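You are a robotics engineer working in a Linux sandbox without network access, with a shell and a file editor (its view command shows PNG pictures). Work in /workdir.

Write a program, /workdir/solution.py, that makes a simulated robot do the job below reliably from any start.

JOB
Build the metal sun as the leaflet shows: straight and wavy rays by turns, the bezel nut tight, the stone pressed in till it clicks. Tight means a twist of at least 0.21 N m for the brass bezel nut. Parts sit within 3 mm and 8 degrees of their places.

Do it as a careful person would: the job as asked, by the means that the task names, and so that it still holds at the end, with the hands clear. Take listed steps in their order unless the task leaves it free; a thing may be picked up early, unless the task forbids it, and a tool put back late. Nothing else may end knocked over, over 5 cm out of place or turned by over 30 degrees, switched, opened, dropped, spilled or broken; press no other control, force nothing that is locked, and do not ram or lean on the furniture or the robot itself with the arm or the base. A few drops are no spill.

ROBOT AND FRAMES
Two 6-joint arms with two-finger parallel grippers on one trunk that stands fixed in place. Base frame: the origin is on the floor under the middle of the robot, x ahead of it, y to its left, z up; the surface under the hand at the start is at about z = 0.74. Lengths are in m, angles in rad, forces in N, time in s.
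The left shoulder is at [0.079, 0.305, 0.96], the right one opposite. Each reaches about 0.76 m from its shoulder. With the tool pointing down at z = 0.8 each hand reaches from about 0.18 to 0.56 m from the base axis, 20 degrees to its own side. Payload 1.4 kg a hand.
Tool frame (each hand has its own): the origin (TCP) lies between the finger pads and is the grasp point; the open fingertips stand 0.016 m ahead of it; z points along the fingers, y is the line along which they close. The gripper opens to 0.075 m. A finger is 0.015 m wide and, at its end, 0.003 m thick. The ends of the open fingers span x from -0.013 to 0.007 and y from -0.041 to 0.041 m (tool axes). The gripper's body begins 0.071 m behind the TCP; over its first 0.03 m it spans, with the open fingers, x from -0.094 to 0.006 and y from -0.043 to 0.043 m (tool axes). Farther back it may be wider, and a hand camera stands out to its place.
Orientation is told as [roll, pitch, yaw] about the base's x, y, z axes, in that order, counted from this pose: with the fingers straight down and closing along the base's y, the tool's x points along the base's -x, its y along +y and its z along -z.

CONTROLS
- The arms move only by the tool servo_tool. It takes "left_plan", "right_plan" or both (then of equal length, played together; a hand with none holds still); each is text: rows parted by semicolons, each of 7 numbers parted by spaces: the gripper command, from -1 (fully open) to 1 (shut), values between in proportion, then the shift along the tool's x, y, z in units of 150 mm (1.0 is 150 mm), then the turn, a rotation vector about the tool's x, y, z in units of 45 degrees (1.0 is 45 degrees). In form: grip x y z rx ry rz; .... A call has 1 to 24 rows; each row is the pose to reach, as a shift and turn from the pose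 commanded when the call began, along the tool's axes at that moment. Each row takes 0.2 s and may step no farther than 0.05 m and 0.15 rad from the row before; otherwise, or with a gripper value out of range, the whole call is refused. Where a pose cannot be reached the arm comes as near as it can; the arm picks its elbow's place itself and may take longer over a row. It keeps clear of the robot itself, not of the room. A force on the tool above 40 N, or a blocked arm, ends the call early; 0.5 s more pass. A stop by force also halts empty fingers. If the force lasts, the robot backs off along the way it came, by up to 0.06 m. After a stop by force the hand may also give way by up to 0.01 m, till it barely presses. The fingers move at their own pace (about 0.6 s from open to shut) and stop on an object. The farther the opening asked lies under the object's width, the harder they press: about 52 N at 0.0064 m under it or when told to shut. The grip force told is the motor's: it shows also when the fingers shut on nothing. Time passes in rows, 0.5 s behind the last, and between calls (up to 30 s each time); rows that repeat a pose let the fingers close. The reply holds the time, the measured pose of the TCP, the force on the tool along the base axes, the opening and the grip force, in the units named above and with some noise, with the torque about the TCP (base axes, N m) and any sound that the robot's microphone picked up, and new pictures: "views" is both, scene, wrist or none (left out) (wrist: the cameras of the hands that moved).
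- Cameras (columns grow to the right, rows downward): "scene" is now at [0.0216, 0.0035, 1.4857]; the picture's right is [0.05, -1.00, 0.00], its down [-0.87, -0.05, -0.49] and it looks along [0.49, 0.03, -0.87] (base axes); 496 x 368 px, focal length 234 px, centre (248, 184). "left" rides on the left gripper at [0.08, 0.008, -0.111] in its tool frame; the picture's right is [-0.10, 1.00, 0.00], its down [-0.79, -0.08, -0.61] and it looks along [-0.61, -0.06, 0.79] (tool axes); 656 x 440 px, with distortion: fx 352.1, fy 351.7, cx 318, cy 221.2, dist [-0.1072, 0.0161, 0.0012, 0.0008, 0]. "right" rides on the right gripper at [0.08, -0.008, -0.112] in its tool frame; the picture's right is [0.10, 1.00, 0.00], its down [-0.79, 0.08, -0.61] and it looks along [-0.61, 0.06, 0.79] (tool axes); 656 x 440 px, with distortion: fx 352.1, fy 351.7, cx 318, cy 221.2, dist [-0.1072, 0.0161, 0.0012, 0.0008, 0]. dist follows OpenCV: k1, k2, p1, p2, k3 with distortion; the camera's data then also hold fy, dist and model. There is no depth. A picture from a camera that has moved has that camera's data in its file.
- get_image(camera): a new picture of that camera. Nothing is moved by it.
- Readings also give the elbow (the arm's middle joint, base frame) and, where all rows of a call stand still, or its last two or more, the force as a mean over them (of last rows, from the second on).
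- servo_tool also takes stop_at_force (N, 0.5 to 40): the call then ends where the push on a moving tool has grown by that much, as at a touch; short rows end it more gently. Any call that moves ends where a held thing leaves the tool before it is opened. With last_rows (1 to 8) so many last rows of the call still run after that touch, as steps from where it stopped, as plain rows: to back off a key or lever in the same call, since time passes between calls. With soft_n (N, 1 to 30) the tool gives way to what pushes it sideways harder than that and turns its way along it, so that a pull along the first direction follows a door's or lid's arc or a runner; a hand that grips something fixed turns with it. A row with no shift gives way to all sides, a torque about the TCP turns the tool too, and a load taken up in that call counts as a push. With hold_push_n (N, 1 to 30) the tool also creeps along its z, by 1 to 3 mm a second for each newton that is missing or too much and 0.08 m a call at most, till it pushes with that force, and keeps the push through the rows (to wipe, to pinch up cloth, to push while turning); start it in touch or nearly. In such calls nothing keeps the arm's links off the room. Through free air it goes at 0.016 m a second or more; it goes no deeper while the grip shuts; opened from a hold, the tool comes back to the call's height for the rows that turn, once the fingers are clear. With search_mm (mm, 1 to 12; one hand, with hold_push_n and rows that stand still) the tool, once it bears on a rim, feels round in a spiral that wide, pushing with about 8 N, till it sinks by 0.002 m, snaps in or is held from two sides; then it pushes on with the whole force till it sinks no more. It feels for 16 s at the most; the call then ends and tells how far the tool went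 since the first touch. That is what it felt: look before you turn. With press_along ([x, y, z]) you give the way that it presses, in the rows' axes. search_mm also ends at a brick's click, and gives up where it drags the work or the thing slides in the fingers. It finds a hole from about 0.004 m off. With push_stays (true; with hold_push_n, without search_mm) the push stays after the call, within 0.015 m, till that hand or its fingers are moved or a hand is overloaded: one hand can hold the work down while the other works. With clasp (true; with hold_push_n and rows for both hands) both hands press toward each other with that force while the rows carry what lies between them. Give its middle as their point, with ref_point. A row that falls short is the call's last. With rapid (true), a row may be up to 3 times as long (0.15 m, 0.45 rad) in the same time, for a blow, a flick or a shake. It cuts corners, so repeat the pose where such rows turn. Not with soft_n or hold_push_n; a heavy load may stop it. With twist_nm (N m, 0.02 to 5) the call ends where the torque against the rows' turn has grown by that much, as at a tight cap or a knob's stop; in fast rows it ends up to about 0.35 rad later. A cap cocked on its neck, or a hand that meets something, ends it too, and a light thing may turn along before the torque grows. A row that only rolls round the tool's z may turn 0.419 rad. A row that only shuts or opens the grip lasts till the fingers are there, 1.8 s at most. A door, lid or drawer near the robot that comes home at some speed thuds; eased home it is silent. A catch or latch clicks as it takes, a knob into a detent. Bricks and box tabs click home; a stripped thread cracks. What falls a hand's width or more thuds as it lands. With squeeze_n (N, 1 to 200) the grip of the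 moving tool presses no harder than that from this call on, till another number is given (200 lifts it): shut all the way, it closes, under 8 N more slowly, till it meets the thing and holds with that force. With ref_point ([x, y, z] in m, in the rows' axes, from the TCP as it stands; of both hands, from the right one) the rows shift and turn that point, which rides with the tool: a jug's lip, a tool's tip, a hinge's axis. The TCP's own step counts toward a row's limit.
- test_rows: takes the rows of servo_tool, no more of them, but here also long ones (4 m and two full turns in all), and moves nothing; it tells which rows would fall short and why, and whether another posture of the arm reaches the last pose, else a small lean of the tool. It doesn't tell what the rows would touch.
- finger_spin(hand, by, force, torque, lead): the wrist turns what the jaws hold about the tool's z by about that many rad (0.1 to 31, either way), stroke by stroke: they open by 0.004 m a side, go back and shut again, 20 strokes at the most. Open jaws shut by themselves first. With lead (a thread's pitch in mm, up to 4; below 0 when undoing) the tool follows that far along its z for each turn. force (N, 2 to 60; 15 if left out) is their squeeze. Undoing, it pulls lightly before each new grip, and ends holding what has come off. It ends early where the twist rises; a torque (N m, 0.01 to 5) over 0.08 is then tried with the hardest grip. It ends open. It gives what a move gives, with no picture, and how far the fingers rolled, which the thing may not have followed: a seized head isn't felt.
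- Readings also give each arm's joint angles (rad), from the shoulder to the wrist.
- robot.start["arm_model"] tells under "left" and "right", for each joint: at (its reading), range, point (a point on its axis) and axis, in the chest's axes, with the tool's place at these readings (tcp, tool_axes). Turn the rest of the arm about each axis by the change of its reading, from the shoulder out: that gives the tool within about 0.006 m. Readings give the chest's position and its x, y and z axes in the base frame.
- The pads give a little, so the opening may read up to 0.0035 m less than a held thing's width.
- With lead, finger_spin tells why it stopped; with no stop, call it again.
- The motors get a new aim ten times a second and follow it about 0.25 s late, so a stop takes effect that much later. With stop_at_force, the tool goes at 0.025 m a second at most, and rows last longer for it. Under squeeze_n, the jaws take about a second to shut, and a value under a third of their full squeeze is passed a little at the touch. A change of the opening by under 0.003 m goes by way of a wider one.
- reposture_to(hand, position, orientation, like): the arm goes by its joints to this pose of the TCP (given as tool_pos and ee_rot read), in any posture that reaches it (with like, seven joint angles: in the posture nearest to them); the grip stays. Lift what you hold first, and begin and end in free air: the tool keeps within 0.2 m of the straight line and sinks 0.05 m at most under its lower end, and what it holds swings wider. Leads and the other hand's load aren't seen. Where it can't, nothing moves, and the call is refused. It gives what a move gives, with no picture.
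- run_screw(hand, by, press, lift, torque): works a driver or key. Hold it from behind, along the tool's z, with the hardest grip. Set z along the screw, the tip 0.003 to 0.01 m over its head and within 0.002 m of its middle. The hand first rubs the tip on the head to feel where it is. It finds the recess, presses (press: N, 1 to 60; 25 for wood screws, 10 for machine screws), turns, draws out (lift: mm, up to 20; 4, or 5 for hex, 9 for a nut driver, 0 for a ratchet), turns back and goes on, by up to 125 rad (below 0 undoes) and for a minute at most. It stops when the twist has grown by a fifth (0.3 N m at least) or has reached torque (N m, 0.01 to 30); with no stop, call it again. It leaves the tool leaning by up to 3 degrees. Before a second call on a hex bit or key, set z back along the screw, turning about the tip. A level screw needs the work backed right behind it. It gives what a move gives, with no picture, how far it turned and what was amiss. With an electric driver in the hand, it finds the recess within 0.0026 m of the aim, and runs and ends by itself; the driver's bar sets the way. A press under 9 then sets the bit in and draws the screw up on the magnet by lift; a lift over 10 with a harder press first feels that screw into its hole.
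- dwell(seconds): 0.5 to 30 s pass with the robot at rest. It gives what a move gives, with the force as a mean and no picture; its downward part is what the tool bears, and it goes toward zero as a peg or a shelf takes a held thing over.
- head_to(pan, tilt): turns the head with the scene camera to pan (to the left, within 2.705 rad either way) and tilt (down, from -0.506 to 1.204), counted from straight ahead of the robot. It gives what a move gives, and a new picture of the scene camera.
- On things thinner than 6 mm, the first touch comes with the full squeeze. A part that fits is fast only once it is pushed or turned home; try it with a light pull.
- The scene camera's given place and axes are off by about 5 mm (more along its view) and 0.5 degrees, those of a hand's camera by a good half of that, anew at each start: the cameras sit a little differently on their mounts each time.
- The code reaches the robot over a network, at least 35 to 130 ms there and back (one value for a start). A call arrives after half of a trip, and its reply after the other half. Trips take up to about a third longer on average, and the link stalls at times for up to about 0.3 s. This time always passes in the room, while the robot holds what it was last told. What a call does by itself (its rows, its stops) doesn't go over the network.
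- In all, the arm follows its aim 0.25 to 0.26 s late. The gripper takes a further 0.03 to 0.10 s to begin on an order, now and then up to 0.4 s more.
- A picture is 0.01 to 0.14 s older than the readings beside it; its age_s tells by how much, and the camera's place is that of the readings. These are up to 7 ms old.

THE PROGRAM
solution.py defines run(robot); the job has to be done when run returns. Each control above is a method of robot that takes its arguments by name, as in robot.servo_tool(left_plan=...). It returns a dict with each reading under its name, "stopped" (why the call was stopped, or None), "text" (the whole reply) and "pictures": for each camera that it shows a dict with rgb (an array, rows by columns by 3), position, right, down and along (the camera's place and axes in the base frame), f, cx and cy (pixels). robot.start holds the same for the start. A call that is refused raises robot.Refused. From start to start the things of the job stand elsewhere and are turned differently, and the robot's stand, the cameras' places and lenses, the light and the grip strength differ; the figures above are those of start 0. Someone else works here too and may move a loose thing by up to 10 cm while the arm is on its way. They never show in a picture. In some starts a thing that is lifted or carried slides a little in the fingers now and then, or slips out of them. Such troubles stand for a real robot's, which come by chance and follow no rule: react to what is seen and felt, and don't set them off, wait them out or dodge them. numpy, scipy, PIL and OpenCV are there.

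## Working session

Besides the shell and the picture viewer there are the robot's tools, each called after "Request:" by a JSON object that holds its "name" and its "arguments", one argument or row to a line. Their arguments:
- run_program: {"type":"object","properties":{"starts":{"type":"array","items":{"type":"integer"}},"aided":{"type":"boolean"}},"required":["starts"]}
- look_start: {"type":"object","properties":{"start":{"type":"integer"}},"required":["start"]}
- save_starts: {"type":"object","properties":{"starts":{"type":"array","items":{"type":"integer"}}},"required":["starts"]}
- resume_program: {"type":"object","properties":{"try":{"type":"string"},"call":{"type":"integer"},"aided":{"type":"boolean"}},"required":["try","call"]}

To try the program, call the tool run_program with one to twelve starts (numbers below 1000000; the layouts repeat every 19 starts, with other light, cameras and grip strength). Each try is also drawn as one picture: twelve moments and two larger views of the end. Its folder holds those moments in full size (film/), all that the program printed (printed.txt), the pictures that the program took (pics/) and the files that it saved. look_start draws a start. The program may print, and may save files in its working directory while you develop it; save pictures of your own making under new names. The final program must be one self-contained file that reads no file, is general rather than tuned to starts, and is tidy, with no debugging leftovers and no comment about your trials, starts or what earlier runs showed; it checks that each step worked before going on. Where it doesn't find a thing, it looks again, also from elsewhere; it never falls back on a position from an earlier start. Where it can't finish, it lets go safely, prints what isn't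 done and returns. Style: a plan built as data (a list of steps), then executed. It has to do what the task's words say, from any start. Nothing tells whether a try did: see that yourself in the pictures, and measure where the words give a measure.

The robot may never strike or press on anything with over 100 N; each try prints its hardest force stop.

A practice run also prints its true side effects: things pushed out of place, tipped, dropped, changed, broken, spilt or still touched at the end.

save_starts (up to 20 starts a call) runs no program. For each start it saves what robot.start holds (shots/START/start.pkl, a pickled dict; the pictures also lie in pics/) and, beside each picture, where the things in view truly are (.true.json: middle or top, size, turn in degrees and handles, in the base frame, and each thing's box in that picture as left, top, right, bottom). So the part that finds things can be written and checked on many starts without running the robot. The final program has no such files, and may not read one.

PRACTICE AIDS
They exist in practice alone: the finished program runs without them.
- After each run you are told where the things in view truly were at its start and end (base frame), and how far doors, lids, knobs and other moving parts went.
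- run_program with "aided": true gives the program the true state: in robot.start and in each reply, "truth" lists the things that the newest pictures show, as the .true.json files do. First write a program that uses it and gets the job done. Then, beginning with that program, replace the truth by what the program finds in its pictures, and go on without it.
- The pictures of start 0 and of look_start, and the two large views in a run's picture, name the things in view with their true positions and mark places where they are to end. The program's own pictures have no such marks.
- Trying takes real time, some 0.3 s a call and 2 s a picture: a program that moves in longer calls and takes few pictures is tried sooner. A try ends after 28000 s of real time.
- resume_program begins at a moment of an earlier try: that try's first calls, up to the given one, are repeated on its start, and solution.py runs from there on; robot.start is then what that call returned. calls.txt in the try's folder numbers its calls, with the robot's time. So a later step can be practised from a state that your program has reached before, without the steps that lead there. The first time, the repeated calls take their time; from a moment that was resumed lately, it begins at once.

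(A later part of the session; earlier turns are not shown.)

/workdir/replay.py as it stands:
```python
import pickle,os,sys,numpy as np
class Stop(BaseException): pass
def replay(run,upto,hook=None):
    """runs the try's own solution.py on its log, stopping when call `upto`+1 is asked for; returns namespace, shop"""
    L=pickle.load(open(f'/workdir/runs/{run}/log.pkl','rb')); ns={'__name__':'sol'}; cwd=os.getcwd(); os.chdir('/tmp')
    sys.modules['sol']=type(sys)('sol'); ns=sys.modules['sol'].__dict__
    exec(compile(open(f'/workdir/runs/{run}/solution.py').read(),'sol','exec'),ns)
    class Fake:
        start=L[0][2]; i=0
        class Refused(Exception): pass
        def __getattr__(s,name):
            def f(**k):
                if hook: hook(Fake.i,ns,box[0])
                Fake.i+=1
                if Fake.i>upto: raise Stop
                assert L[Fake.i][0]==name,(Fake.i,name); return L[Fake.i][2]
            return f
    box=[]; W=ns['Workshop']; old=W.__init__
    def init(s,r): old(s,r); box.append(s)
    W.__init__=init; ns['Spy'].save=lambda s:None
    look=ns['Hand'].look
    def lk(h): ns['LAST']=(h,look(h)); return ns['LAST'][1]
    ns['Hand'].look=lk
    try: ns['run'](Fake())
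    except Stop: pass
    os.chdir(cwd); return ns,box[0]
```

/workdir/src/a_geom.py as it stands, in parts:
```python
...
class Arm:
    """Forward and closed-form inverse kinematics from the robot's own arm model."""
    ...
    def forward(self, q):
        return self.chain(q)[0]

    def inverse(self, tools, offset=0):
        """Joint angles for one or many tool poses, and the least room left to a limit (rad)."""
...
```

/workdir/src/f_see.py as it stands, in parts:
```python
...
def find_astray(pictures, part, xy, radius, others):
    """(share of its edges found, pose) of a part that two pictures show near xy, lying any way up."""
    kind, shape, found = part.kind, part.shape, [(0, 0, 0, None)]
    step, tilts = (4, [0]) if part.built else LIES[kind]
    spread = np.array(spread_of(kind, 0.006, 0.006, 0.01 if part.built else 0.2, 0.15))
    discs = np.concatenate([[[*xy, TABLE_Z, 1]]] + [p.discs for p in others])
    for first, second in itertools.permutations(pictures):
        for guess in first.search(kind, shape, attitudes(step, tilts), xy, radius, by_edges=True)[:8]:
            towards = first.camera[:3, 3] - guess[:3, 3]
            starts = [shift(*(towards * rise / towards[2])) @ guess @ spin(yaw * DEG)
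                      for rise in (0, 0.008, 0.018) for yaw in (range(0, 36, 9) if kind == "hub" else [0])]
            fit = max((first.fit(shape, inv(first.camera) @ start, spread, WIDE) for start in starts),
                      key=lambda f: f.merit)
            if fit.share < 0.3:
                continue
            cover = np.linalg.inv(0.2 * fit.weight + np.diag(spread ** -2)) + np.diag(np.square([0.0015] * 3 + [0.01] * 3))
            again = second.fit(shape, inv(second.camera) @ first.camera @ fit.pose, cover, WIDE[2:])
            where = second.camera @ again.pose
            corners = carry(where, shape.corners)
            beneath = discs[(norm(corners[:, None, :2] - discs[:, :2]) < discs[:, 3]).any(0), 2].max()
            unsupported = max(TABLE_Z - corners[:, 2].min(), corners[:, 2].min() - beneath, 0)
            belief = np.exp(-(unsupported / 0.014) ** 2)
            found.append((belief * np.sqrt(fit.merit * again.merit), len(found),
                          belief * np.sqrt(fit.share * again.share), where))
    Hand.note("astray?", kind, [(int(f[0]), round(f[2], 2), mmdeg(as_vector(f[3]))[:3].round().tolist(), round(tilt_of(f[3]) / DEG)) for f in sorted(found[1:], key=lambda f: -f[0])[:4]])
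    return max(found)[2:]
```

Request:
{"name": "run_program", "arguments": {
  "starts": [0,3,8,14],
  "aided": true
}}

```text
start 0: the program ran to its end; ended at 1379 s after 524 calls; force stops 0; side effects: none; picture: runs/020_start0/film.png
truly, at the start (base frame, m): sun hub middle [0.376, -0.014, 0.754], turned -94.0 degrees; straight brass ray middle [0.403, 0.302, 0.745], turned 90.0 degrees; wavy copper ray middle [0.457, -0.265, 0.745], turned -83.0 degrees; straight brass ray middle [0.385, -0.243, 0.745], turned -91.0 degrees; wavy copper ray middle [0.41, 0.126, 0.745], turned -173.0 degrees; straight brass ray middle [0.57, -0.011, 0.745], turned -114.0 degrees; wavy copper ray middle [0.306, -0.234, 0.745], turned -67.0 degrees; straight brass ray middle [0.61, -0.128, 0.745], turned -112.0 degrees; wavy copper ray middle [0.585, 0.107, 0.745], turned 6.0 degrees; straight brass ray middle [0.454, -0.023, 0.745], turned -88.0 degrees; wavy copper ray middle [0.379, -0.143, 0.745], turned 29.0 degrees; copper face plate middle [0.467, 0.47, 0.747], turned 27.0 degrees; brass bezel nut middle [0.447, -0.344, 0.748], turned -73.0 degrees; turquoise centre stone middle [0.395, -0.454, 0.748], turned 55.0 degrees; polish tin middle [0.42, 0.675, 0.748], turned -98.0 degrees
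truly, at the end (base frame, m): sun hub middle [0.404, -0.067, 0.754], turned 108.0 degrees; straight brass ray middle [0.403, 0.302, 0.745], turned 90.0 degrees; wavy copper ray middle [0.457, -0.265, 0.745], turned -82.0 degrees; straight brass ray middle [0.466, -0.023, 0.745], turned 35.0 degrees; wavy copper ray middle [0.478, -0.382, 0.745], turned -21.0 degrees; straight brass ray middle [0.327, -0.066, 0.745], turned 179.0 degrees; wavy copper ray middle [0.365, -0.295, 0.745], turned -60.0 degrees; straight brass ray middle [0.379, -0.141, 0.745], turned -108.0 degrees; wavy copper ray middle [0.585, 0.107, 0.745], turned 6.0 degrees; straight brass ray middle [0.38, 0.005, 0.745], turned 109.0 degrees; wavy copper ray middle [0.536, -0.259, 0.745], turned -83.0 degrees; copper face plate middle [0.451, 0.474, 0.747], turned 32.0 degrees; brass bezel nut middle [0.562, -0.15, 0.748], turned -46.0 degrees; leaflet middle [0.771, -0.097, 0.873], turned -95.0 degrees; polish tin middle [0.42, 0.675, 0.748], turned -98.0 degrees
truly, parts that move: teal mailer lid flap turns from 90 (shut) to 0 (open) degrees: -0 at the start, -0 to -0 on the way, -0 at the end
Trouble (put a straight ray into pocket 7): the bezel nut isn't where it should be.

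start 3: the program ran to its end; ended at 1164 s after 463 calls; force stops 0; side effects: none; picture: runs/020_start3/film.png
truly, at the start (base frame, m): sun hub middle [0.475, 0.182, 0.754], turned -80.0 degrees; straight brass ray middle [0.354, 0.332, 0.745], turned 97.0 degrees; wavy copper ray middle [0.549, -0.134, 0.745], turned -10.0 degrees; straight brass ray middle [0.354, 0.007, 0.745], turned 66.0 degrees; wavy copper ray middle [0.474, 0.381, 0.745], turned 88.0 degrees; straight brass ray middle [0.593, 0.361, 0.745], turned -153.0 degrees; wavy copper ray middle [0.434, -0.089, 0.745], turned 18.0 degrees; straight brass ray middle [0.564, -0.022, 0.745], turned 157.0 degrees; wavy copper ray middle [0.626, 0.217, 0.745], turned 77.0 degrees; straight brass ray middle [0.485, 0.273, 0.745], turned 17.0 degrees; wavy copper ray middle [0.595, 0.075, 0.745], turned -27.0 degrees; copper face plate middle [0.472, 0.504, 0.747], turned -42.0 degrees; brass bezel nut middle [0.419, -0.157, 0.748], turned 159.0 degrees; turquoise centre stone middle [0.447, -0.24, 0.748], turned -113.0 degrees
truly, at the end (base frame, m): sun hub middle [0.421, 0.174, 0.754], turned 89.0 degrees; straight brass ray middle [0.379, 0.237, 0.745], turned 124.0 degrees; wavy copper ray middle [0.549, -0.134, 0.745], turned -10.0 degrees; straight brass ray middle [0.349, 0.153, 0.745], turned -163.0 degrees; wavy copper ray middle [0.476, 0.381, 0.745], turned 88.0 degrees; straight brass ray middle [0.593, 0.361, 0.745], turned -153.0 degrees; wavy copper ray middle [0.434, -0.089, 0.745], turned 18.0 degrees; straight brass ray middle [0.494, 0.149, 0.745], turned -19.0 degrees; wavy copper ray middle [0.576, 0.282, 0.745], turned -89.0 degrees; straight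 brass ray middle [0.419, 0.097, 0.745], turned -91.0 degrees; wavy copper ray middle [0.595, 0.075, 0.745], turned -27.0 degrees; copper face plate middle [0.374, -0.017, 0.747], turned -127.0 degrees; brass bezel nut middle [0.521, 0.299, 0.748], turned 4.0 degrees; turquoise centre stone middle [0.407, -0.271, 0.748], turned -168.0 degrees; leaflet middle [0.815, 0.087, 0.873], turned -84.0 degrees
truly, parts that move: teal mailer lid flap turns from 90 (shut) to 0 (open) degrees: -0 at the start, -0 to -0 on the way, -0 at the end
Trouble (put a straight ray into pocket 7): the face plate has slipped out of the fingers.

start 8: the program crashed; ended at 1228 s after 428 calls; force stops 0; side effects: none; picture: runs/020_start8/film.png
truly, at the start (base frame, m): sun hub middle [0.419, 0.101, 0.754], turned -171.0 degrees; straight brass ray middle [0.377, 0.363, 0.745], turned -16.0 degrees; wavy copper ray middle [0.61, -0.097, 0.745], turned -72.0 degrees; straight brass ray middle [0.427, -0.032, 0.745], turned 89.0 degrees; wavy copper ray middle [0.427, 0.261, 0.745], turned -66.0 degrees; straight brass ray middle [0.532, 0.37, 0.745], turned 87.0 degrees; wavy copper ray middle [0.313, -0.133, 0.745], turned -112.0 degrees; straight brass ray middle [0.585, 0.034, 0.745], turned -33.0 degrees; wavy copper ray middle [0.56, 0.212, 0.745], turned -151.0 degrees; straight brass ray middle [0.472, 0.409, 0.745], turned -83.0 degrees; wavy copper ray middle [0.514, 0.051, 0.745], turned -88.0 degrees; copper face plate middle [0.724, 0.453, 0.747], turned -142.0 degrees; brass bezel nut middle [0.384, -0.118, 0.748], turned -2.0 degrees; turquoise centre stone middle [0.439, -0.287, 0.748], turned -143.0 degrees; polish tin middle [0.47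, 0.825, 0.748], turned -98.0 degrees
truly, at the end (base frame, m): sun hub middle [0.476, 0.288, 0.754], turned 67.0 degrees; straight brass ray middle [0.377, 0.363, 0.745], turned -16.0 degrees; wavy copper ray middle [0.527, -0.13, 0.745], turned -72.0 degrees; straight brass ray middle [0.427, -0.032, 0.745], turned 89.0 degrees; wavy copper ray middle [0.39, 0.459, 0.745], turned 98.0 degrees; straight brass ray middle [0.504, 0.408, 0.745], turned 123.0 degrees; wavy copper ray middle [0.313, -0.133, 0.745], turned -112.0 degrees; straight brass ray middle [0.585, 0.034, 0.745], turned -33.0 degrees; wavy copper ray middle [0.445, 0.559, 0.745], turned 122.0 degrees; straight brass ray middle [0.47, 0.408, 0.745], turned -86.0 degrees; wavy copper ray middle [0.514, 0.051, 0.745], turned -88.0 degrees; copper face plate middle [0.695, 0.452, 0.747], turned -147.0 degrees; brass bezel nut middle [0.384, -0.118, 0.748], turned -2.0 degrees; turquoise centre stone middle [0.439, -0.287, 0.748], turned -143.0 degrees; polish tin middle [0.47, 0.825, 0.748], turned -98.0 degrees
truly, parts that move: teal mailer lid flap turns from 90 (shut) to 0 (open) degrees: -0 at the start, -0 to -0 on the way, -0 at the end; teal mailer right lid wing turns from 90 (shut) to 0 (open) degrees: 0 at the start, 0 to 0 on the way, 0 at the end
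Trouble (set the hub where it can be worked on): the hub isn't where it should be.
Trouble (set the hub where it can be worked on): not found lying ready: hub.
Trouble (set the hub where it can be worked on): the left arm refused a move: row 1 steps farther than a row can; nothing moved.
Trouble (set the hub where it can be worked on): the left arm refused a move: row 1 steps farther than a row can; nothing moved.
Trouble (set the hub where it can be worked on): the left arm refused a move: row 1 steps farther than a row can; nothing moved.
Trouble (set the hub where it can be worked on): the left arm refused a move: row 1 steps farther than a row can; nothing moved.
Trouble (set the hub where it can be worked on): the left arm refused a move: row 1 steps farther than a row can; nothing moved.
Trouble (set the hub where it can be worked on): the left arm refused a move: row 1 steps farther than a row can; nothing moved.
Traceback (most recent call last):
  File "solution.py", line 2022, in run
    if not fault(names[i]): return
           ~~~~~^^^^^^^^^^
  File "solution.py", line 2008, in fault
    try: scenario(shop,name,rng)
         ~~~~~~~~^^^^^^^^^^^^^^^
  File "solution.py", line 1996, in scenario
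    if name in('nut on sun','stone on sun','plate on sun'): drop_at(shop,grab(shop,near([name.split()[0]])),shop.hub.xy+heading(rng.random()*6.3)*rng.uniform(.01,.06),.034,rng)
                                                                                   ~~~~^^^^^^^^^^^^^^^^^^^
  File "solution.py", line 1989, in <lambda>
    near=lambda k: min(shop.loose(*k),key=lambda p:norm(p.xy-shop.hub.xy)+.2*rng.random())
                   ~~~^^^^^^^^^^^^^^^^^^^^^^^^^^^^^^^^^^^^^^^^^^^^^^^^^^^^^^^^^^^^^^^^^^^^
  File "solution.py", line 1989, in <lambda>
    near=lambda k: min(shop.loose(*k),key=lambda p:norm(p.xy-shop.hub.xy)+.2*rng.random())
                                                             ^^^^^^^^^^^
  File "solution.py", line 341, in xy
    return carry(self.pose, [0.025 * (self.kind in RAYS), 0, 0])[:2]
           ~~~~~^^^^^^^^^^^^^^^^^^^^^^^^^^^^^^^^^^^^^^^^^^^^^^^^
  File "solution.py", line 73, in carry
    if m.ndim == 2:
       ^^^^^^
AttributeError: 'NoneType' object has no attribute 'ndim'

start 14: the program ran to its end; ended at 1007 s after 413 calls; force stops 0; side effects: none; picture: runs/020_start14/film.png
truly, at the start (base frame, m): sun hub middle [0.551, 0.164, 0.754], turned -120.0 degrees; straight brass ray middle [0.436, 0.437, 0.745], turned 16.0 degrees; wavy copper ray middle [0.644, -0.068, 0.745], turned -105.0 degrees; straight brass ray middle [0.431, -0.026, 0.745], turned 161.0 degrees; wavy copper ray middle [0.441, 0.344, 0.745], turned 115.0 degrees; straight brass ray middle [0.647, 0.43, 0.745], turned -121.0 degrees; wavy copper ray middle [0.424, 0.113, 0.745], turned -138.0 degrees; straight brass ray middle [0.632, 0.037, 0.745], turned 105.0 degrees; wavy copper ray middle [0.688, 0.207, 0.745],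 turned 92.0 degrees; straight brass ray middle [0.556, 0.332, 0.745], turned 47.0 degrees; wavy copper ray middle [0.456, 0.039, 0.745], turned -165.0 degrees; copper face plate middle [0.533, 0.577, 0.747], turned 60.0 degrees; brass bezel nut middle [0.422, -0.206, 0.748], turned -135.0 degrees; turquoise centre stone middle [0.691, -0.191, 0.748], turned -125.0 degrees
truly, at the end (base frame, m): sun hub middle [0.479, 0.31, 0.754], turned 71.0 degrees; straight brass ray middle [0.454, 0.238, 0.745], turned -109.0 degrees; wavy copper ray middle [0.556, -0.101, 0.745], turned -99.0 degrees; straight brass ray middle [0.431, -0.026, 0.745], turned 161.0 degrees; wavy copper ray middle [0.439, 0.57, 0.745], turned 113.0 degrees; straight brass ray middle [0.542, 0.354, 0.745], turned 35.0 degrees; wavy copper ray middle [0.424, 0.113, 0.745], turned -138.0 degrees; straight brass ray middle [0.529, 0.051, 0.745], turned 103.0 degrees; wavy copper ray middle [0.409, 0.48, 0.745], turned 94.0 degrees; straight brass ray middle [0.54, 0.264, 0.745], turned -37.0 degrees; wavy copper ray middle [0.456, 0.039, 0.745], turned -165.0 degrees; copper face plate middle [0.533, 0.577, 0.747], turned 60.0 degrees; brass bezel nut middle [0.367, -0.183, 0.756], turned 125.0 degrees
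truly, parts that move: teal mailer lid flap turns from 90 (shut) to 0 (open) degrees: -0 at the start, -0 to -0 on the way, -0 at the end
Trouble (set the hub where it can be worked on): the wavy ray isn't where it should be.
```

```bash
cd /workdir && cat > lf.sh <<'E'
#!/bin/sh
grep -E '^(===== FAULT|   TRUE|ADOPT|TROUBLE|RECOVERED|GAVE|SCENARIO|put away|LEFT|rake)' runs/$1/dbg.txt | cut -c1-150
E
for s in 0 3 14; do echo "== $s"; sh lf.sh 020_start$s; done
```

```text
== 0
LEFT []
===== FAULT hub on ray 74
   TRUE hub [0.398, -0.219, 0.763] 40.0 tilt 11 [0.737, 0.788]
ADOPT hub [ 383.8 -222.2  748.    11.8    8.2  147. ] 11 astray 
put away hub 0 [ 343. -360.  740.    0.    0.   54.]
ADOPT hub [ 338.4 -360.   741.    -0.1   -0.4 -129.2] 0  
RECOVERED hub on ray 0
LEFT []
===== FAULT ray on hub 205
   TRUE wavy [0.333, -0.121, 0.745] 126.0 tilt 177 [0.738, 0.752]
ADOPT wavy [ 335.9 -143.5  751.5   81.4  158.4    5. ] 176 astray 
TROUBLE the wavy ray isn't where it should be
   TRUE wavy [0.325, -0.185, 0.745] 126.0 tilt 177 [0.738, 0.752]
ADOPT wavy [ 327.6 -207.7  751.9   81.4  158.3    5.8] 176 astray 
put away wavy 85 [ 373.5 -267.4  756.4   99.3   -8.9   93.7]
ADOPT wavy [ 367.9 -272.5  740.5   -1.1   -0.6  147.4] 1  
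RECOVERED ray on hub 1
===== FAULT flip nut 270
put away nut 87 [ 408.5 -356.3  758.7   48.4  -81.6  -70.7]
   TRUE nut [0.4, -0.407, 0.756] 89.0 tilt 93 [0.736, 0.775]
ADOPT wavy [ 406.4 -256.2  739.8   -0.7    0.2  128.5] 1  
ADOPT nut [ 375.4 -409.5  753.5   72.8   60.9   62.3] 89 astray 
ADOPT stone [ 383.3 -460.3  739.3   -2.3   -0.9   -0. ] 3  
TROUBLE the bezel nut isn't where it should be
   TRUE nut [0.391, -0.406, 0.756] 94.0 tilt 93 [0.736, 0.775]
ADOPT stone [ 383.8 -459.3  741.3   -1.3   -2.1   -0. ] 2  
ADOPT nut [ 384.9 -410.5  757.3   67.9  -75.8  -72.4] 92 astray 
put away nut 7 [ 329.  -379.9  741.8    0.8    9.5  161.7]
ADOPT nut [ 328.3 -380.4  743.3   -0.6   -0.   100. ] 1  
RECOVERED flip nut 1
===== FAULT plate on sun 337
SCENARIO FAILED drop
put away plate 0 [449. 480. 740.   0.   0.   0.]
RECOVERED plate on sun 0
===== FAULT ray on ray 354
   TRUE wavy [0.407, -0.236, 0.755] -46.0 tilt 4 [0.749, 0.762]
ADOPT wavy [ 378.8 -224.9  750.    -3.5    0.2  -46.5] 3 astray 
put away wavy 0 [ 346.  -280.   740.8    0.     0.   -60. ]
ADOPT wavy [ 340.9 -278.1  739.9    0.7   -0.7  -59.5] 1  
RECOVERED ray on ray 0
===== FAULT nut on sun 392
   TRUE nut [0.434, -0.12, 0.752] -125.0 tilt 16 [0.739, 0.766]
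ADOPT nut [ 423.4 -122.7  742.2    3.2    2.8  -20. ] 4  
RECOVERED nut on sun 0
   TRUE nut [0.434, -0.12, 0.752] -125.0 tilt 16 [0.739, 0.766]
===== FAULT flip ray 411
put away wavy 98 [ 375.2 -226.6  802.2  -97.8   56.5   85.4]
   TRUE nut [0.434, -0.12, 0.752] -125.0 tilt 16 [0.739, 0.766]
ADOPT wavy [ 343.5 -188.6  740.3   -0.3   -0.5   62.6] 1  
RECOVERED flip ray 0
   TRUE nut [0.434, -0.12, 0.752] -125.0 tilt 16 [0.739, 0.766]
TROUBLE the bezel nut isn't where it should be
ADOPT nut [ 419.2 -123.4  758.2  126.5   72.8   23.3] 143 astray 
put away nut 79 [ 533.1 -172.3  755.5   40.8   84.5  102.3]
ADOPT nut [ 555.2 -152.7  741.3   -1.6   -2.3   39.9] 3  
LEFT []
== 3
rake l wavy [643. 212. 754.] [566. 224. 754.] 29.99999999999999
LEFT []
===== FAULT hub on ray 59
   TRUE hub [0.378, 0.325, 0.762] -37.0 tilt 9 [0.737, 0.786]
ADOPT hub [371.1 322.7 747.3  13.5   1.4 178.8] 9 astray 
put away hub 0 [ 394.  420.  740.   -0.   -0. -162.]
ADOPT hub [389.2 416.8 740.4   0.3   0.1 -20.4] 0  
RECOVERED hub on ray 0
LEFT []
===== FAULT ray on ray 193
   TRUE wavy [0.586, 0.347, 0.753] 127.0 tilt 15 [0.737, 0.768]
ADOPT wavy [597.2 329.1 741.8  12.  -13.7 125.3] 15 astray 
put away wavy 0 [ 577.  300.  740.   -0.   -0. -100.]
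ADOPT wavy [570.5 303.5 739.6   0.8  -0.7 -87.8] 1  
RECOVERED ray on ray 0
===== FAULT flip stone 228
put away stone 85 [ 422.1 -240.5  755.   -75.6  -60.2   85. ]
   TRUE stone [0.407, -0.271, 0.748] -168.0 tilt 180 [0.74, 0.755]
ADOPT stone [ 398.9 -275.8  759.2   55.9  160.6   43.6] 151 astray 
TROUBLE the stone isn't where it should be
   TRUE stone [0.407, -0.271, 0.748] -168.0 tilt 180 [0.74, 0.755]
ADOPT stone [ 399.3 -271.8  742.9    0.5    0.6   20. ] 1  
RECOVERED flip stone 1
   TRUE stone [0.407, -0.271, 0.748] -168.0 tilt 180 [0.74, 0.755]
===== FAULT nut on sun 258
   TRUE nut [0.457, 0.213, 0.754] -78.0 tilt 25 [0.737, 0.771]
   TRUE stone [0.407, -0.271, 0.748] -168.0 tilt 180 [0.74, 0.755]
ADOPT nut [447.6 214.1 759.3 134.9  51.5  25. ] 141 astray 
put away nut 93 [523.2 300.  759.5 109.8  36.1 104. ]
ADOPT nut [546.  307.1 744.3   0.   -7.6 -59.9] 7 astray 
put away nut 0 [517. 320. 740.   0.   0.  90.]
ADOPT nut [516.9 316.5 741.7  -0.7  -0.8  80. ] 1  
RECOVERED nut on sun 0
   TRUE stone [0.407, -0.271, 0.748] -168.0 tilt 180 [0.74, 0.755]
===== FAULT plate on sun 309
   TRUE plate [0.389, 0.136, 0.757] -101.0 tilt 0 [0.75, 0.764]
   TRUE stone [0.407, -0.271, 0.748] -168.0 tilt 180 [0.74, 0.755]
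ADOPT plate [382.2 133.9 749.7   0.6   0.3 179.9] 0 astray 
put away plate 0 [374. -20. 740.   0.   0. 162.]
TROUBLE the face plate has slipped out of the fingers
   TRUE stone [0.407, -0.271, 0.748] -168.0 tilt 180 [0.74, 0.755]
ADOPT plate [ 370.5   18.7  739.8   -0.4   -0.2 -150. ] 0  
RECOVERED plate on sun 1
   TRUE stone [0.407, -0.271, 0.748] -168.0 tilt 180 [0.74, 0.755]
===== FAULT flip nut 344
put away nut 85 [499.6 318.3 758.6  84.5 -46.9 -85. ]
   TRUE nut [0.5, 0.218, 0.756] -95.0 tilt 93 [0.735, 0.776]
   TRUE stone [0.407, -0.271, 0.748] -168.0 tilt 180 [0.74, 0.755]
ADOPT nut [501.4 214.4 757.1  68.4 -76.1 -72. ] 93 astray 
put away nut 10 [517.1 299.8 742.6   9.4   1.8  18. ]
ADOPT nut [517.5 295.8 741.3  -1.4   0.2 160. ] 1  
RECOVERED flip nut 0
   TRUE stone [0.407, -0.271, 0.748] -168.0 tilt 180 [0.74, 0.755]
===== FAULT flip ray 381
SCENARIO FAILED the straight ray isn't where it should be
   TRUE stone [0.407, -0.271, 0.748] -168.0 tilt 180 [0.74, 0.755]
ADOPT straight [579.5 -33.8 739.8   0.4  -2.1 154.1] 2  
RECOVERED flip ray 0
   TRUE stone [0.407, -0.271, 0.748] -168.0 tilt 180 [0.74, 0.755]
TROUBLE the face plate has slipped out of the fingers
ADOPT plate [365.3  23.3 740.2   0.5   0.4 150. ] 0  
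LEFT []
== 14
rake l straight [654.  29. 753.] [537.  47. 753.] 38.00000000000001
rake r wavy [675. -38. 751.] [566. -83. 751.] 45.0
rake l wavy [704. 195. 753.] [598. 247. 753.] 38.00000000000001
TROUBLE the wavy ray isn't where it should be
ADOPT wavy [747.7 208.3 739.2  -0.8   1.  112.2] 1  
rake l wavy [747. 240. 751.] [630. 250. 751.] 50.0
LEFT []
LEFT []
===== FAULT ray on hub 209
   TRUE wavy [0.458, 0.326, 0.753] -130.0 tilt 0 [0.748, 0.759]
ADOPT wavy [ 469.   345.5  747.3   -0.1   -0.4 -129.8] 0 astray 
put away wavy 0 [414. 460. 740.   0.   0. 100.]
ADOPT wavy [409.6 458.5 740.1  -0.8  -0.7  94.5] 1  
RECOVERED ray on hub 0
===== FAULT flip ray 244
put away wavy 104 [ 441.4  543.8  801.8 -118.    42.5   92.2]
   TRUE wavy [0.414, 0.549, 0.745] -4.0 tilt 177 [0.738, 0.752]
ADOPT wavy [388.1 554.4 751.  177.4  -5.4  -1.8] 177 astray 
put away wavy 80 [453.4 527.5 800.7  27.3  76.9 -33.2]
ADOPT wavy [402.9 559.  751.1 -89.8  17.6 -31.5] 90 astray 
put away wavy 45 [413.  562.9 749.9 -35.8 -28.6 -37.9]
ADOPT wavy [431.2 594.  750.8 168.2 -56.   -3.2] 177 astray 
put away wavy 80 [425.3 603.8 800.7 -81.5  46.3  97. ]
ADOPT wavy [446.9 550.8 741.1  -0.9  -0.8 114.3] 1  
RECOVERED flip ray 0
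===== FAULT stone on sun 312
SCENARIO FAILED drop
put away stone 0 [ 591. -200.  740.    0.    0.    0.]
RECOVERED stone on sun 0
===== FAULT flip stone 328
SCENARIO FAILED the fingers didn't close on the stone
ADOPT stone [ 589.4 -193.7  738.1    0.     0.5  -40. ] 0  
RECOVERED flip stone 0
===== FAULT nut on sun 347
SCENARIO FAILED drop
put away nut 0 [ 431. -200.  740.    0.    0.    0.]
RECOVERED nut on sun 0
===== FAULT flip nut 365
put away nut 85 [ 419.8 -209.1  757.1   18.5  -85.8   43.4]
   TRUE nut [0.373, -0.178, 0.756] 130.0 tilt 93 [0.736, 0.775]
ADOPT nut [ 383.3 -166.6  754.    86.   -40.9  -38.5] 93 astray 
TROUBLE the bezel nut isn't where it should be
   TRUE nut [0.371, -0.179, 0.756] 128.0 tilt 93 [0.736, 0.775]
ADOPT nut [ 380.5 -168.4  755.3   86.2  -41.9  -39.2] 93 astray 
TROUBLE the bezel nut isn't where it should be
   TRUE nut [0.37, -0.181, 0.756] 127.0 tilt 93 [0.735, 0.776]
TROUBLE the right arm refused a move: row 8 steps farther than a row can; nothing moved
GAVE UP flip nut
```

```bash
cd /workdir && grep -v -E '^(descend|# pic)' runs/020_start8/dbg.txt | sed -n '20,75p' | cut -c1-260
```

```text
measure r wavy [ 509.6 -103.2  739.3    0.1   -0.   -70.6] 0.97
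measure l plate [734.9 457.3 741.2   0.1  -0.2   0.3] 0.9
rake l plate [756. 457. 759.] [638. 466. 759.] 54.99999999999999
measure l plate [705.  457.  740.7   0.1  -0.1  -0. ] 0.89
site left [0.456 0.22 ]
measure l wavy [427.5 284.1 739.3  -0.   -0.  -65. ] 0.96
take l wavy 0 0.0 0.02 0.0195
measure l wavy [403.  439.8 740.4   0.   -0.   98.5] 0.96
measure l wavy [ 590.2  227.4  739.3   -0.1   -0.  -151. ] 0.99
take l wavy 12 0.4 0.02 0.019
measure l wavy [466.5 541.3 740.7   0.1   0.  122.7] 0.97
measure l hub [431.2 103.2 740.1   0.    0.1  45.6] 0.95
take l hub 0 0.0 0.0078 0.0067
measure l hub [ 452.7  221.7  740.2   -0.1    0.  -136.6] 0.92
measure l hub [ 452.3  220.2  740.3    0.     0.  -136.9] 0.99
measure l hub [ 452.3  220.7  739.5   -0.     0.1 -136.8] 0.99
measure l hub [ 453.   221.5  740.    -0.     0.  -100.6] 1.0
LEFT []
===== FAULT hub on ray 89
measure l hub [452.1 221.9 738.7   0.1   0.2 -64.6] 0.94
take l hub 0 0.0 0.0078 0.0067
# 99 head_to None {}
   TRUE hub [0.524, 0.389, 0.761] 40.0 tilt 8 [0.738, 0.784]
===== recover 99
# 100 head_to None {}
survey 12 [-7.4 -0.6] ['hub', 'wavy']
astray? hub []
astray? wavy []
astray? hub []
astray? wavy [(539, np.float64(0.98), [312.0, -105.0, 740.0], 1), (536, np.float64(0.97), [312.0, -102.0, 741.0], 1), (68, np.float64(0.46), [313.0, -107.0, 749.0], 70), (40, np.float64(0.37), [296.0, -188.0, 760.0], 96)]
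ADOPT wavy [ 311.7 -105.4  740.5    1.6    0.  -109.7] 1  
astray? hub []
astray? hub []
astray? hub []
astray? hub [(1285, np.float64(0.93), [533.0, 394.0, 747.0], 8), (1285, np.float64(0.93), [533.0, 394.0, 747.0], 8), (1285, np.float64(0.93), [533.0, 394.0, 747.0], 8), (1284, np.float64(0.93), [533.0, 394.0, 747.0], 8)]
ADOPT hub [533.2 393.5 746.8   6.9   4.9 -31.3] 8 astray 
measure astray hub [533.5 391.7 745.9   7.2   5.2 -31.5] 0.98
take l hub 0 0.0 0.0078 0.0067
put away hub 0 [549. 480. 740.   0.   0. -18.]
# 134 head_to None {}
survey 12 [-6.7 -1.7] ['hub', 'straight', 'wavy']
astray? hub []
astray? straight []
astray? wavy []
astray? hub [(19, np.float64(0.18), [288.0, -117.0, 765.0], 37)]
astray? straight [(98, np.float64(0.52), [312.0, -104.0, 743.0], 1), (97, np.float64(0.52), [312.0, -106.0, 742.0], 1), (67, np.float64(0.47), [312.0, -105.0, 752.0], 176), (51, np.float64(0.38), [311.0, -106.0, 755.0], 176)]
astray? wavy [(506, np.float64(0.99), [312.0, -106.0, 741.0], 2), (503, np.float64(0.98), [312.0, -103.0, 741.0], 1), (46, np.float64(0.38), [315.0, -107.0, 747.0], 69), (36, np.float64(0.38), [299.0, -176.0, 752.0], 171)]
ADOPT wavy [ 312.  -105.5  740.8    1.8    0.2 -109.8] 2  
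astray? hub []
astray? straight [(17, np.float64(0.31), [283.0, -82.0, 748.0], 165), (14, np.float64(0.21), [294.0, -36.0, 761.0], 81), (9, np.float64(0.19), [283.0, -120.0, 758.0], 169), (7, np.float64(0.22), [262.0, -88.0, 756.0], 158)]
astray? hub []
astray? straight []
astray? hub []
astray? straight [(8, np.float64(0.21), [499.0, 60.0, 740.0], 8), (7, np.float64(0.19), [499.0, 3.0, 757.0], 84), (6, np.float64(0.21), [421.0, -48.0, 748.0], 2), (4, np.float64(0.2), [424.0, -56.0, 757.0], 160)]
astray? hub [(1298, np.float64(0.97), [544.0, 478.0, 746.0], 8), (1298, np.float64(0.97), [544.0, 478.0, 746.0], 8), (1298, np.float64(0.97), [544.0, 478.0, 746.0], 8), (1298, np.float64(0.97), [544.0, 478.0, 746.0], 8)]
astray? straight [(28, np.float64(0.33), [506.0, 481.0, 745.0], 173), (26, np.float64(0.33), [514.0, 466.0, 750.0], 166), (24, np.float64(0.35), [513.0, 466.0, 749.0], 174), (22, np.float64(0.29), [508.0, 470.0, 748.0], 165)]
```

```bash
cd /workdir && sed -i 's/\[(int(f\[0\]), round(f\[2\], 2), mmdeg(as_vector(f\[3\]))\[:3\].round().tolist(), round(tilt_of(f\[3\]) \/ DEG)) for f in sorted(found\[1:\], key=lambda f: -f\[0\])\[:4\]\]/" | ".join("%d %.2f %s %d" % (f[0], f[2], (f[3][:3, 3] * 1e3).round(), tilt_of(f[3]) \/ DEG) for f in sorted(found[1:], key=lambda f: -f[0])[:4])/' src/f_see.py; sh lf.sh 020_start8 | head -50; python - <<'E'
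import pickle,numpy as np
np.set_printoptions(suppress=True,precision=3,linewidth=200)
L=pickle.load(open('/workdir/runs/020_start8/log.pkl','rb'))
print(len(L))
import re
for i in range(len(L)-12,len(L)):
    n,k,r=L[i]; print(i,n,list(k), np.array(r.get('left_joint angles',0)), r.get('left_tool_pos'))
E
```

```text
rake r wavy [613. -71. 754.] [ 523. -108.  754.] 29.99999999999999
rake l plate [756. 457. 759.] [638. 466. 759.] 54.99999999999999
LEFT []
===== FAULT hub on ray 89
   TRUE hub [0.524, 0.389, 0.761] 40.0 tilt 8 [0.738, 0.784]
ADOPT wavy [ 311.7 -105.4  740.5    1.6    0.  -109.7] 1  
ADOPT hub [533.2 393.5 746.8   6.9   4.9 -31.3] 8 astray 
put away hub 0 [549. 480. 740.   0.   0. -18.]
ADOPT wavy [ 312.  -105.5  740.8    1.8    0.2 -109.8] 2  
ADOPT hub [543.7 477.8 746.1  -8.3   1.5 -93.4] 8 astray 
ADOPT straight [540.8 414.3 741.5  -0.7  -0.4 106.6] 1  
put away hub 0 [569. 540. 740.   0.   0. -90.]
ADOPT wavy [ 312.3 -105.3  740.7    1.7    0.2 -109.8] 1  
ADOPT hub [561.  536.4 740.9   0.3   0.1 -88.4] 0  
RECOVERED hub on ray 0
ADOPT wavy [ 312.  -105.9  740.8    1.7    0.1 -109.8] 1  
TROUBLE the hub isn't where it should be
ADOPT wavy [ 311.8 -105.8  740.8    1.5    0.1 -109.8] 1  
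TROUBLE not found lying ready: hub
ADOPT wavy [ 311.5 -105.5  740.5    1.5    0.4 -109.7] 1  
TROUBLE the left arm refused a move: row 1 steps farther than a row can; nothing moved
TROUBLE the left arm refused a move: row 1 steps farther than a row can; nothing moved
TROUBLE the left arm refused a move: row 1 steps farther than a row can; nothing moved
TROUBLE the left arm refused a move: row 1 steps farther than a row can; nothing moved
TROUBLE the left arm refused a move: row 1 steps farther than a row can; nothing moved
TROUBLE the left arm refused a move: row 1 steps farther than a row can; nothing moved
LEFT ['set the hub where it can be worked on', 'put a straight ray into pocket 1', 'put a straight ray into pocket 3', 'put a straight ray into pocket
===== FAULT plate on sun 422
423
411 servo_tool ['right_plan'] [-2.183 -0.445  0.     2.162  1.527  1.592  0.026] [0.007, 0.3714, 0.9873]
412 get_image ['camera'] 0 None
413 servo_tool ['left_plan'] [-2.215 -0.452  0.     2.168  1.529  1.595  0.023] [0.0045, 0.3682, 0.9868]
414 servo_tool ['right_plan'] [-2.215 -0.452  0.     2.168  1.527  1.595  0.023] [0.0045, 0.3683, 0.9867]
415 get_image ['camera'] 0 None
416 servo_tool ['left_plan'] [-2.244 -0.454  0.     2.168  1.529  1.6    0.014] [0.0023, 0.3656, 0.9871]
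417 servo_tool ['right_plan'] [-2.246 -0.454  0.     2.169  1.529  1.6    0.014] [0.0023, 0.3655, 0.9871]
418 get_image ['camera'] 0 None
419 servo_tool ['right_plan'] [-2.246 -0.456  0.     2.169  1.529  1.6    0.014] [0.0024, 0.3651, 0.9869]
420 servo_tool ['left_plan'] [-2.276 -0.459  0.     2.171  1.529  1.604  0.   ] [-0.0001, 0.3623, 0.9871]
421 servo_tool ['left_plan'] [-1.381  0.171  0.     2.023  0.857  1.311 -0.253] [0.1439, 0.5669, 0.8854]
422 get_image ['camera'] 0 None
```

View /workdir/runs/020_start8/film.png

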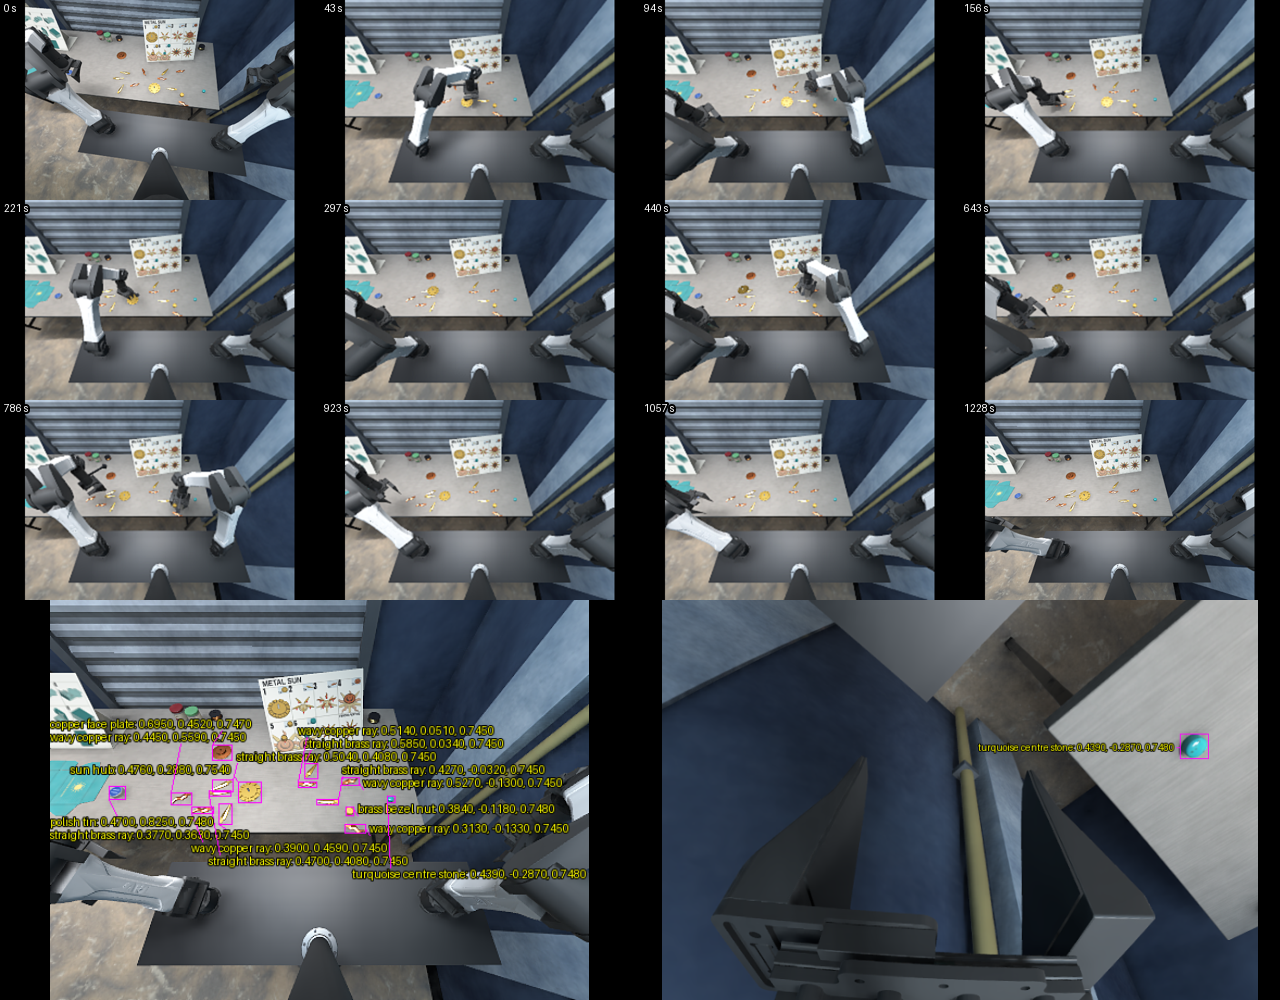

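```bash
cd /workdir && cat > tl.py <<'E'
import sys,numpy as np,pickle
import replay as R
np.set_printoptions(suppress=True,precision=3,linewidth=200)
run=sys.argv[1]; L=pickle.load(open(f'/workdir/runs/{run}/log.pkl','rb')); n=[0]
def hook(i,ns,shop):
    for h in shop.hands:
        if np.abs(h.aim-h.q).max()>.07 and n[0]<int(sys.argv[2]) and h.side+'_plan' in L[i][1]:
            n[0]+=1; print(i,h.side,h.aim,h.q,[l for l in L[i][2]['text'].split('\n') if not l.startswith(('left_','right_','chest','head','clock')) and 'joints allow' not in l])
try: R.replay(run,10000,hook)
except Exception as e: print('ended',repr(e)[:200])
E
timeout 560 python tl.py 020_start8 8; grep -n -E "^# [0-9]+ servo" runs/020_start8/dbg.txt runs/020_start14/dbg.txt | head -20 | cut -c1-300
```

```text
168 left [-0.356  1.172  0.698  1.204  1.619 -1.807] [-0.36   1.384  0.293  1.459  1.607 -1.812] []
169 left [-0.879 -0.231  2.146  1.282  1.55   0.014] [-0.853 -0.143  2.004  1.372  1.564  0.028] []
188 left [-0.374  0.96   1.02   0.943  1.783  0.652] [-0.386  1.019  0.866  1.079  1.756  0.637] []
190 left [-0.554  1.067  0.832  1.071  1.258 -0.975] [-0.442  1.328  0.276  1.429  1.583  0.099] ["left hand out of reach, approached as far as the arm can: row 7 (row 7: the arm can't take that pose from this posture; short by 0.006 m and 0.105 rad)"]
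192 left [-0.344  1.037  0.833  1.1    1.86   0.979] [-0.445  1.333  0.326  1.41   1.583  0.103] ["left hand out of reach, approached as far as the arm can: row 1 (row 1: the arm can't take that pose from this posture; short by 0.006 m and 0.122 rad)"]
194 left [-0.444  1.107  0.753  1.13   1.548 -0.005] [-0.445  1.316  0.325  1.407  1.583  0.098] ["left hand out of reach, approached as far as the arm can: row 1 (row 1: the arm can't take that pose from this posture; short by 0.005 m and 0.105 rad)"]
196 left [-0.879 -0.231  2.146  1.282  1.55   0.   ] [-0.688 -0.22   2.039  1.412  1.567  0.297] []
198 left [-0.879 -0.203  2.146  1.258  1.55   0.   ] [-0.703 -0.209  2.046  1.407  1.566  0.284] []
Trouble (set the hub where it can be worked on): the hub isn't where it should be.
Trouble (set the hub where it can be worked on): not found lying ready: hub.
ended IndexError('list index out of range')
runs/020_start8/dbg.txt:145:# 167 servo_tool None {'left hand out of reach, approached as far as the arm can': "row 1 (row 1: the arm can't take that pose from this posture; short by 0.0 m and 0.052 rad)"}
runs/020_start8/dbg.txt:165:# 190 servo_tool None {'left hand out of reach, approached as far as the arm can': "row 7 (row 7: the arm can't take that pose from this posture; short by 0.006 m and 0.105 rad)"}
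runs/020_start8/dbg.txt:168:# 192 servo_tool None {'left hand out of reach, approached as far as the arm can': "row 1 (row 1: the arm can't take that pose from this posture; short by 0.006 m and 0.122 rad)"}
runs/020_start8/dbg.txt:170:# 194 servo_tool None {'left hand out of reach, approached as far as the arm can': "row 1 (row 1: the arm can't take that pose from this posture; short by 0.005 m and 0.105 rad)"}
runs/020_start8/dbg.txt:192:# 220 servo_tool None {'left hand out of reach, approached as far as the arm can': "row 3 (row 3: the arm can't take that pose from this posture; short by 0.01 m and 0.0 rad)"}
runs/020_start8/dbg.txt:193:# 221 servo_tool None {'left hand out of reach, approached as far as the arm can': "row 1 (row 1: the arm can't take that pose from this posture; short by 0.044 m and 0.035 rad)"}
runs/020_start8/dbg.txt:198:# 230 servo_tool None {'left hand out of reach, approached as far as the arm can': 'row 1 (row 1: joint 4 at its end (1 is at the shoulder); short by 0.023 m and 0.035 rad)'}
runs/020_start8/dbg.txt:202:# 232 servo_tool None {'left hand out of reach, approached as far as the arm can': 'row 11 (row 11: joint 6 at its end (1 is at the shoulder); short by 0.008 m and 0.175 rad)'}
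runs/020_start8/dbg.txt:203:# 233 servo_tool None {'left hand out of reach, approached as far as the arm can': 'row 1 (row 1: joint 6 at its end (1 is at the shoulder); short by 0.014 m and 0.017 rad)'}
runs/020_start8/dbg.txt:206:# 235 servo_tool None {'left hand out of reach, approached as far as the arm can': 'row 1 (row 1: joint 6 at its end (1 is at the shoulder); short by 0.022 m and 0.122 rad)'}
runs/020_start8/dbg.txt:208:# 240 servo_tool None {'left hand out of reach, approached as far as the arm can': 'row 3 (row 3: joint 6 at its end (1 is at the shoulder); short by 0.011 m and 0.052 rad)'}
runs/020_start8/dbg.txt:212:# 244 servo_tool None {'left hand out of reach, approached as far as the arm can': 'row 1 (row 1: joint 6 at its end (1 is at the shoulder); short by 0.007 m and 0.052 rad)'}
runs/020_start8/dbg.txt:214:# 248 servo_tool None {'left hand out of reach, approached as far as the arm can': 'row 3 (row 3: joint 6 at its end (1 is at the shoulder); short by 0.009 m and 0.052 rad)'}
runs/020_start8/dbg.txt:220:# 252 servo_tool None {'left hand out of reach, approached as far as the arm can': 'row 2 (row 2: joint 6 at its end (1 is at the shoulder); short by 0.022 m and 0.122 rad)'}
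runs/020_start8/dbg.txt:222:# 256 servo_tool None {'left hand out of reach, approached as far as the arm can': 'row 3 (row 3: joint 6 at its end (1 is at the shoulder); short by 0.015 m and 0.07 rad)'}
runs/020_start8/dbg.txt:225:# 260 servo_tool None {'left hand out of reach, approached as far as the arm can': 'row 2 (row 2: joint 6 at its end (1 is at the shoulder); short by 0.021 m and 0.122 rad)'}
runs/020_start8/dbg.txt:227:# 264 servo_tool None {'left hand out of reach, approached as far as the arm can': 'row 3 (row 3: joint 6 at its end (1 is at the shoulder); short by 0.016 m and 0.087 rad)'}
runs/020_start8/dbg.txt:230:# 269 servo_tool None {'left hand out of reach, approached as far as the arm can': 'row 2 (row 2: joint 6 at its end (1 is at the shoulder); short by 0.017 m and 0.105 rad)'}
runs/020_start8/dbg.txt:232:# 272 servo_tool None {'left hand out of reach, approached as far as the arm can': 'row 4 (row 4: joint 6 at its end (1 is at the shoulder); short by 0.016 m and 0.14 rad)'}
runs/020_start8/dbg.txt:235:# 275 servo_tool None {'left hand out of reach, approached as far as the arm can': 'row 6 (row 6: joint 6 at its end (1 is at the shoulder); short by 0.004 m and 0.035 rad)'}
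```

```bash
cd /workdir && sed -n 132,146p runs/020_start8/dbg.txt | cut -c1-200; python - <<'E'
import pickle,numpy as np
from lib import *
L=pickle.load(open('/workdir/runs/020_start8/log.pkl','rb'))
S=L[0][2]; arm=Arm(S['arm_model']['left'],S['chest position']); print(arm.limits.T); print(np.arctan2(*(arm.points[3,::2]-arm.points[2,::2])[::-1]))
for i in range(158,169):
    n,k,r=L[i]
    if 'left_plan' in k: q=np.array(r['left_joint angles'])[Arm.JOINTS]; print(i,len(k['left_plan'].split(';')),q,round(float(arm.inverse(arm.forward(q))[1]),3))
print(L[167][1])
E
grep -c "out of reach" runs/01[2-8]*/dbg.txt runs/020*/dbg.txt | grep -v ":0"; grep -B3 -A1 -h "refused" runs/020_start14/dbg.txt | cut -c1-200
```

```text
astray? hub [(1298, np.float64(0.97), [544.0, 478.0, 746.0], 8), (1298, np.float64(0.97), [544.0, 478.0, 746.0], 8), (1298, np.float64(0.97), [544.0, 478.0, 746.0], 8), (1298, np.float64(0.97), [544.0
astray? straight [(28, np.float64(0.33), [506.0, 481.0, 745.0], 173), (26, np.float64(0.33), [514.0, 466.0, 750.0], 166), (24, np.float64(0.35), [513.0, 466.0, 749.0], 174), (22, np.float64(0.29), [50
ADOPT hub [543.7 477.8 746.1  -8.3   1.5 -93.4] 8 astray 
astray? straight [(49, np.float64(0.32), [540.0, 416.0, 740.0], 1), (41, np.float64(0.36), [541.0, 416.0, 747.0], 178), (38, np.float64(0.34), [540.0, 416.0, 748.0], 178)]
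# pic 157
# pic 159
astray? straight [(143, np.float64(0.62), [541.0, 414.0, 742.0], 1), (143, np.float64(0.62), [540.0, 415.0, 742.0], 0), (90, np.float64(0.54), [541.0, 415.0, 750.0], 174), (88, np.float64(0.54), [540.
ADOPT straight [540.8 414.3 741.5  -0.7  -0.4 106.6] 1  
# pic 161
measure astray hub [542.4 478.8 744.3  -8.8   1.5 -93.2] 0.96
descend [-0.1  0.9  0.5  0.   0.1 -0.2] [ 0. -0.  1. -1. -0.  1.]
take l hub 0 0.0 0.0078 0.007
put away hub 0 [569. 540. 740.   0.   0. -90.]
# 167 servo_tool None {'left hand out of reach, approached as far as the arm can': "row 1 (row 1: the arm can't take that pose from this posture; short by 0.0 m and 0.052 rad)"}
# 170 head_to None {}
[[-2.583 -1.536  0.035 -1.536  0.035 -2.059]
 [ 3.019  2.059  3.054  1.536  3.107  2.059]]
0.23995400531815983
158 18 [-0.11   1.075  0.86   1.246  1.552 -0.864] 0.29
160 11 [-0.276  1.114  0.826  1.248  1.555 -1.791] 0.268
162 9 [-0.281  1.147  0.883  1.157  1.56  -1.796] 0.263
163 3 [-0.279  1.14   0.887  1.154  1.571 -1.789] 0.27
164 3 [-0.279  1.143  0.874  1.201  1.567 -1.789] 0.27
165 5 [-0.365  1.227  0.744  1.119  1.6   -1.82 ] 0.239
166 4 [-0.358  1.215  0.771  1.094  1.611 -1.812] 0.247
167 3 [-0.36   1.215  0.768  1.101  1.609 -1.812] 0.247
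168 5 [-0.36   1.384  0.293  1.459  1.607 -1.812] -0.01
{'left_plan': '0.520000 0.000000 0.000000 0.000000 0.000000 0.000000 0.000000; 0.520000 0.000000 0.000000 0.000000 0.000000 0.000000 0.000000; 0.520000 0.000000 0.000000 0.000000 0.000000 0.000000 0.000000'}
runs/020_start14/dbg.txt:7
runs/020_start8/dbg.txt:64
astray? nut []
# 410 servo_tool None {'right hand out of reach, approached as far as the arm can': "row 6 (row 6: the arm would meet the robot's body; short by 0.017 m and 0.087 rad)"}
# pic 412
TROUBLE the right arm refused a move: row 8 steps farther than a row can; nothing moved
GAVE UP flip nut
```

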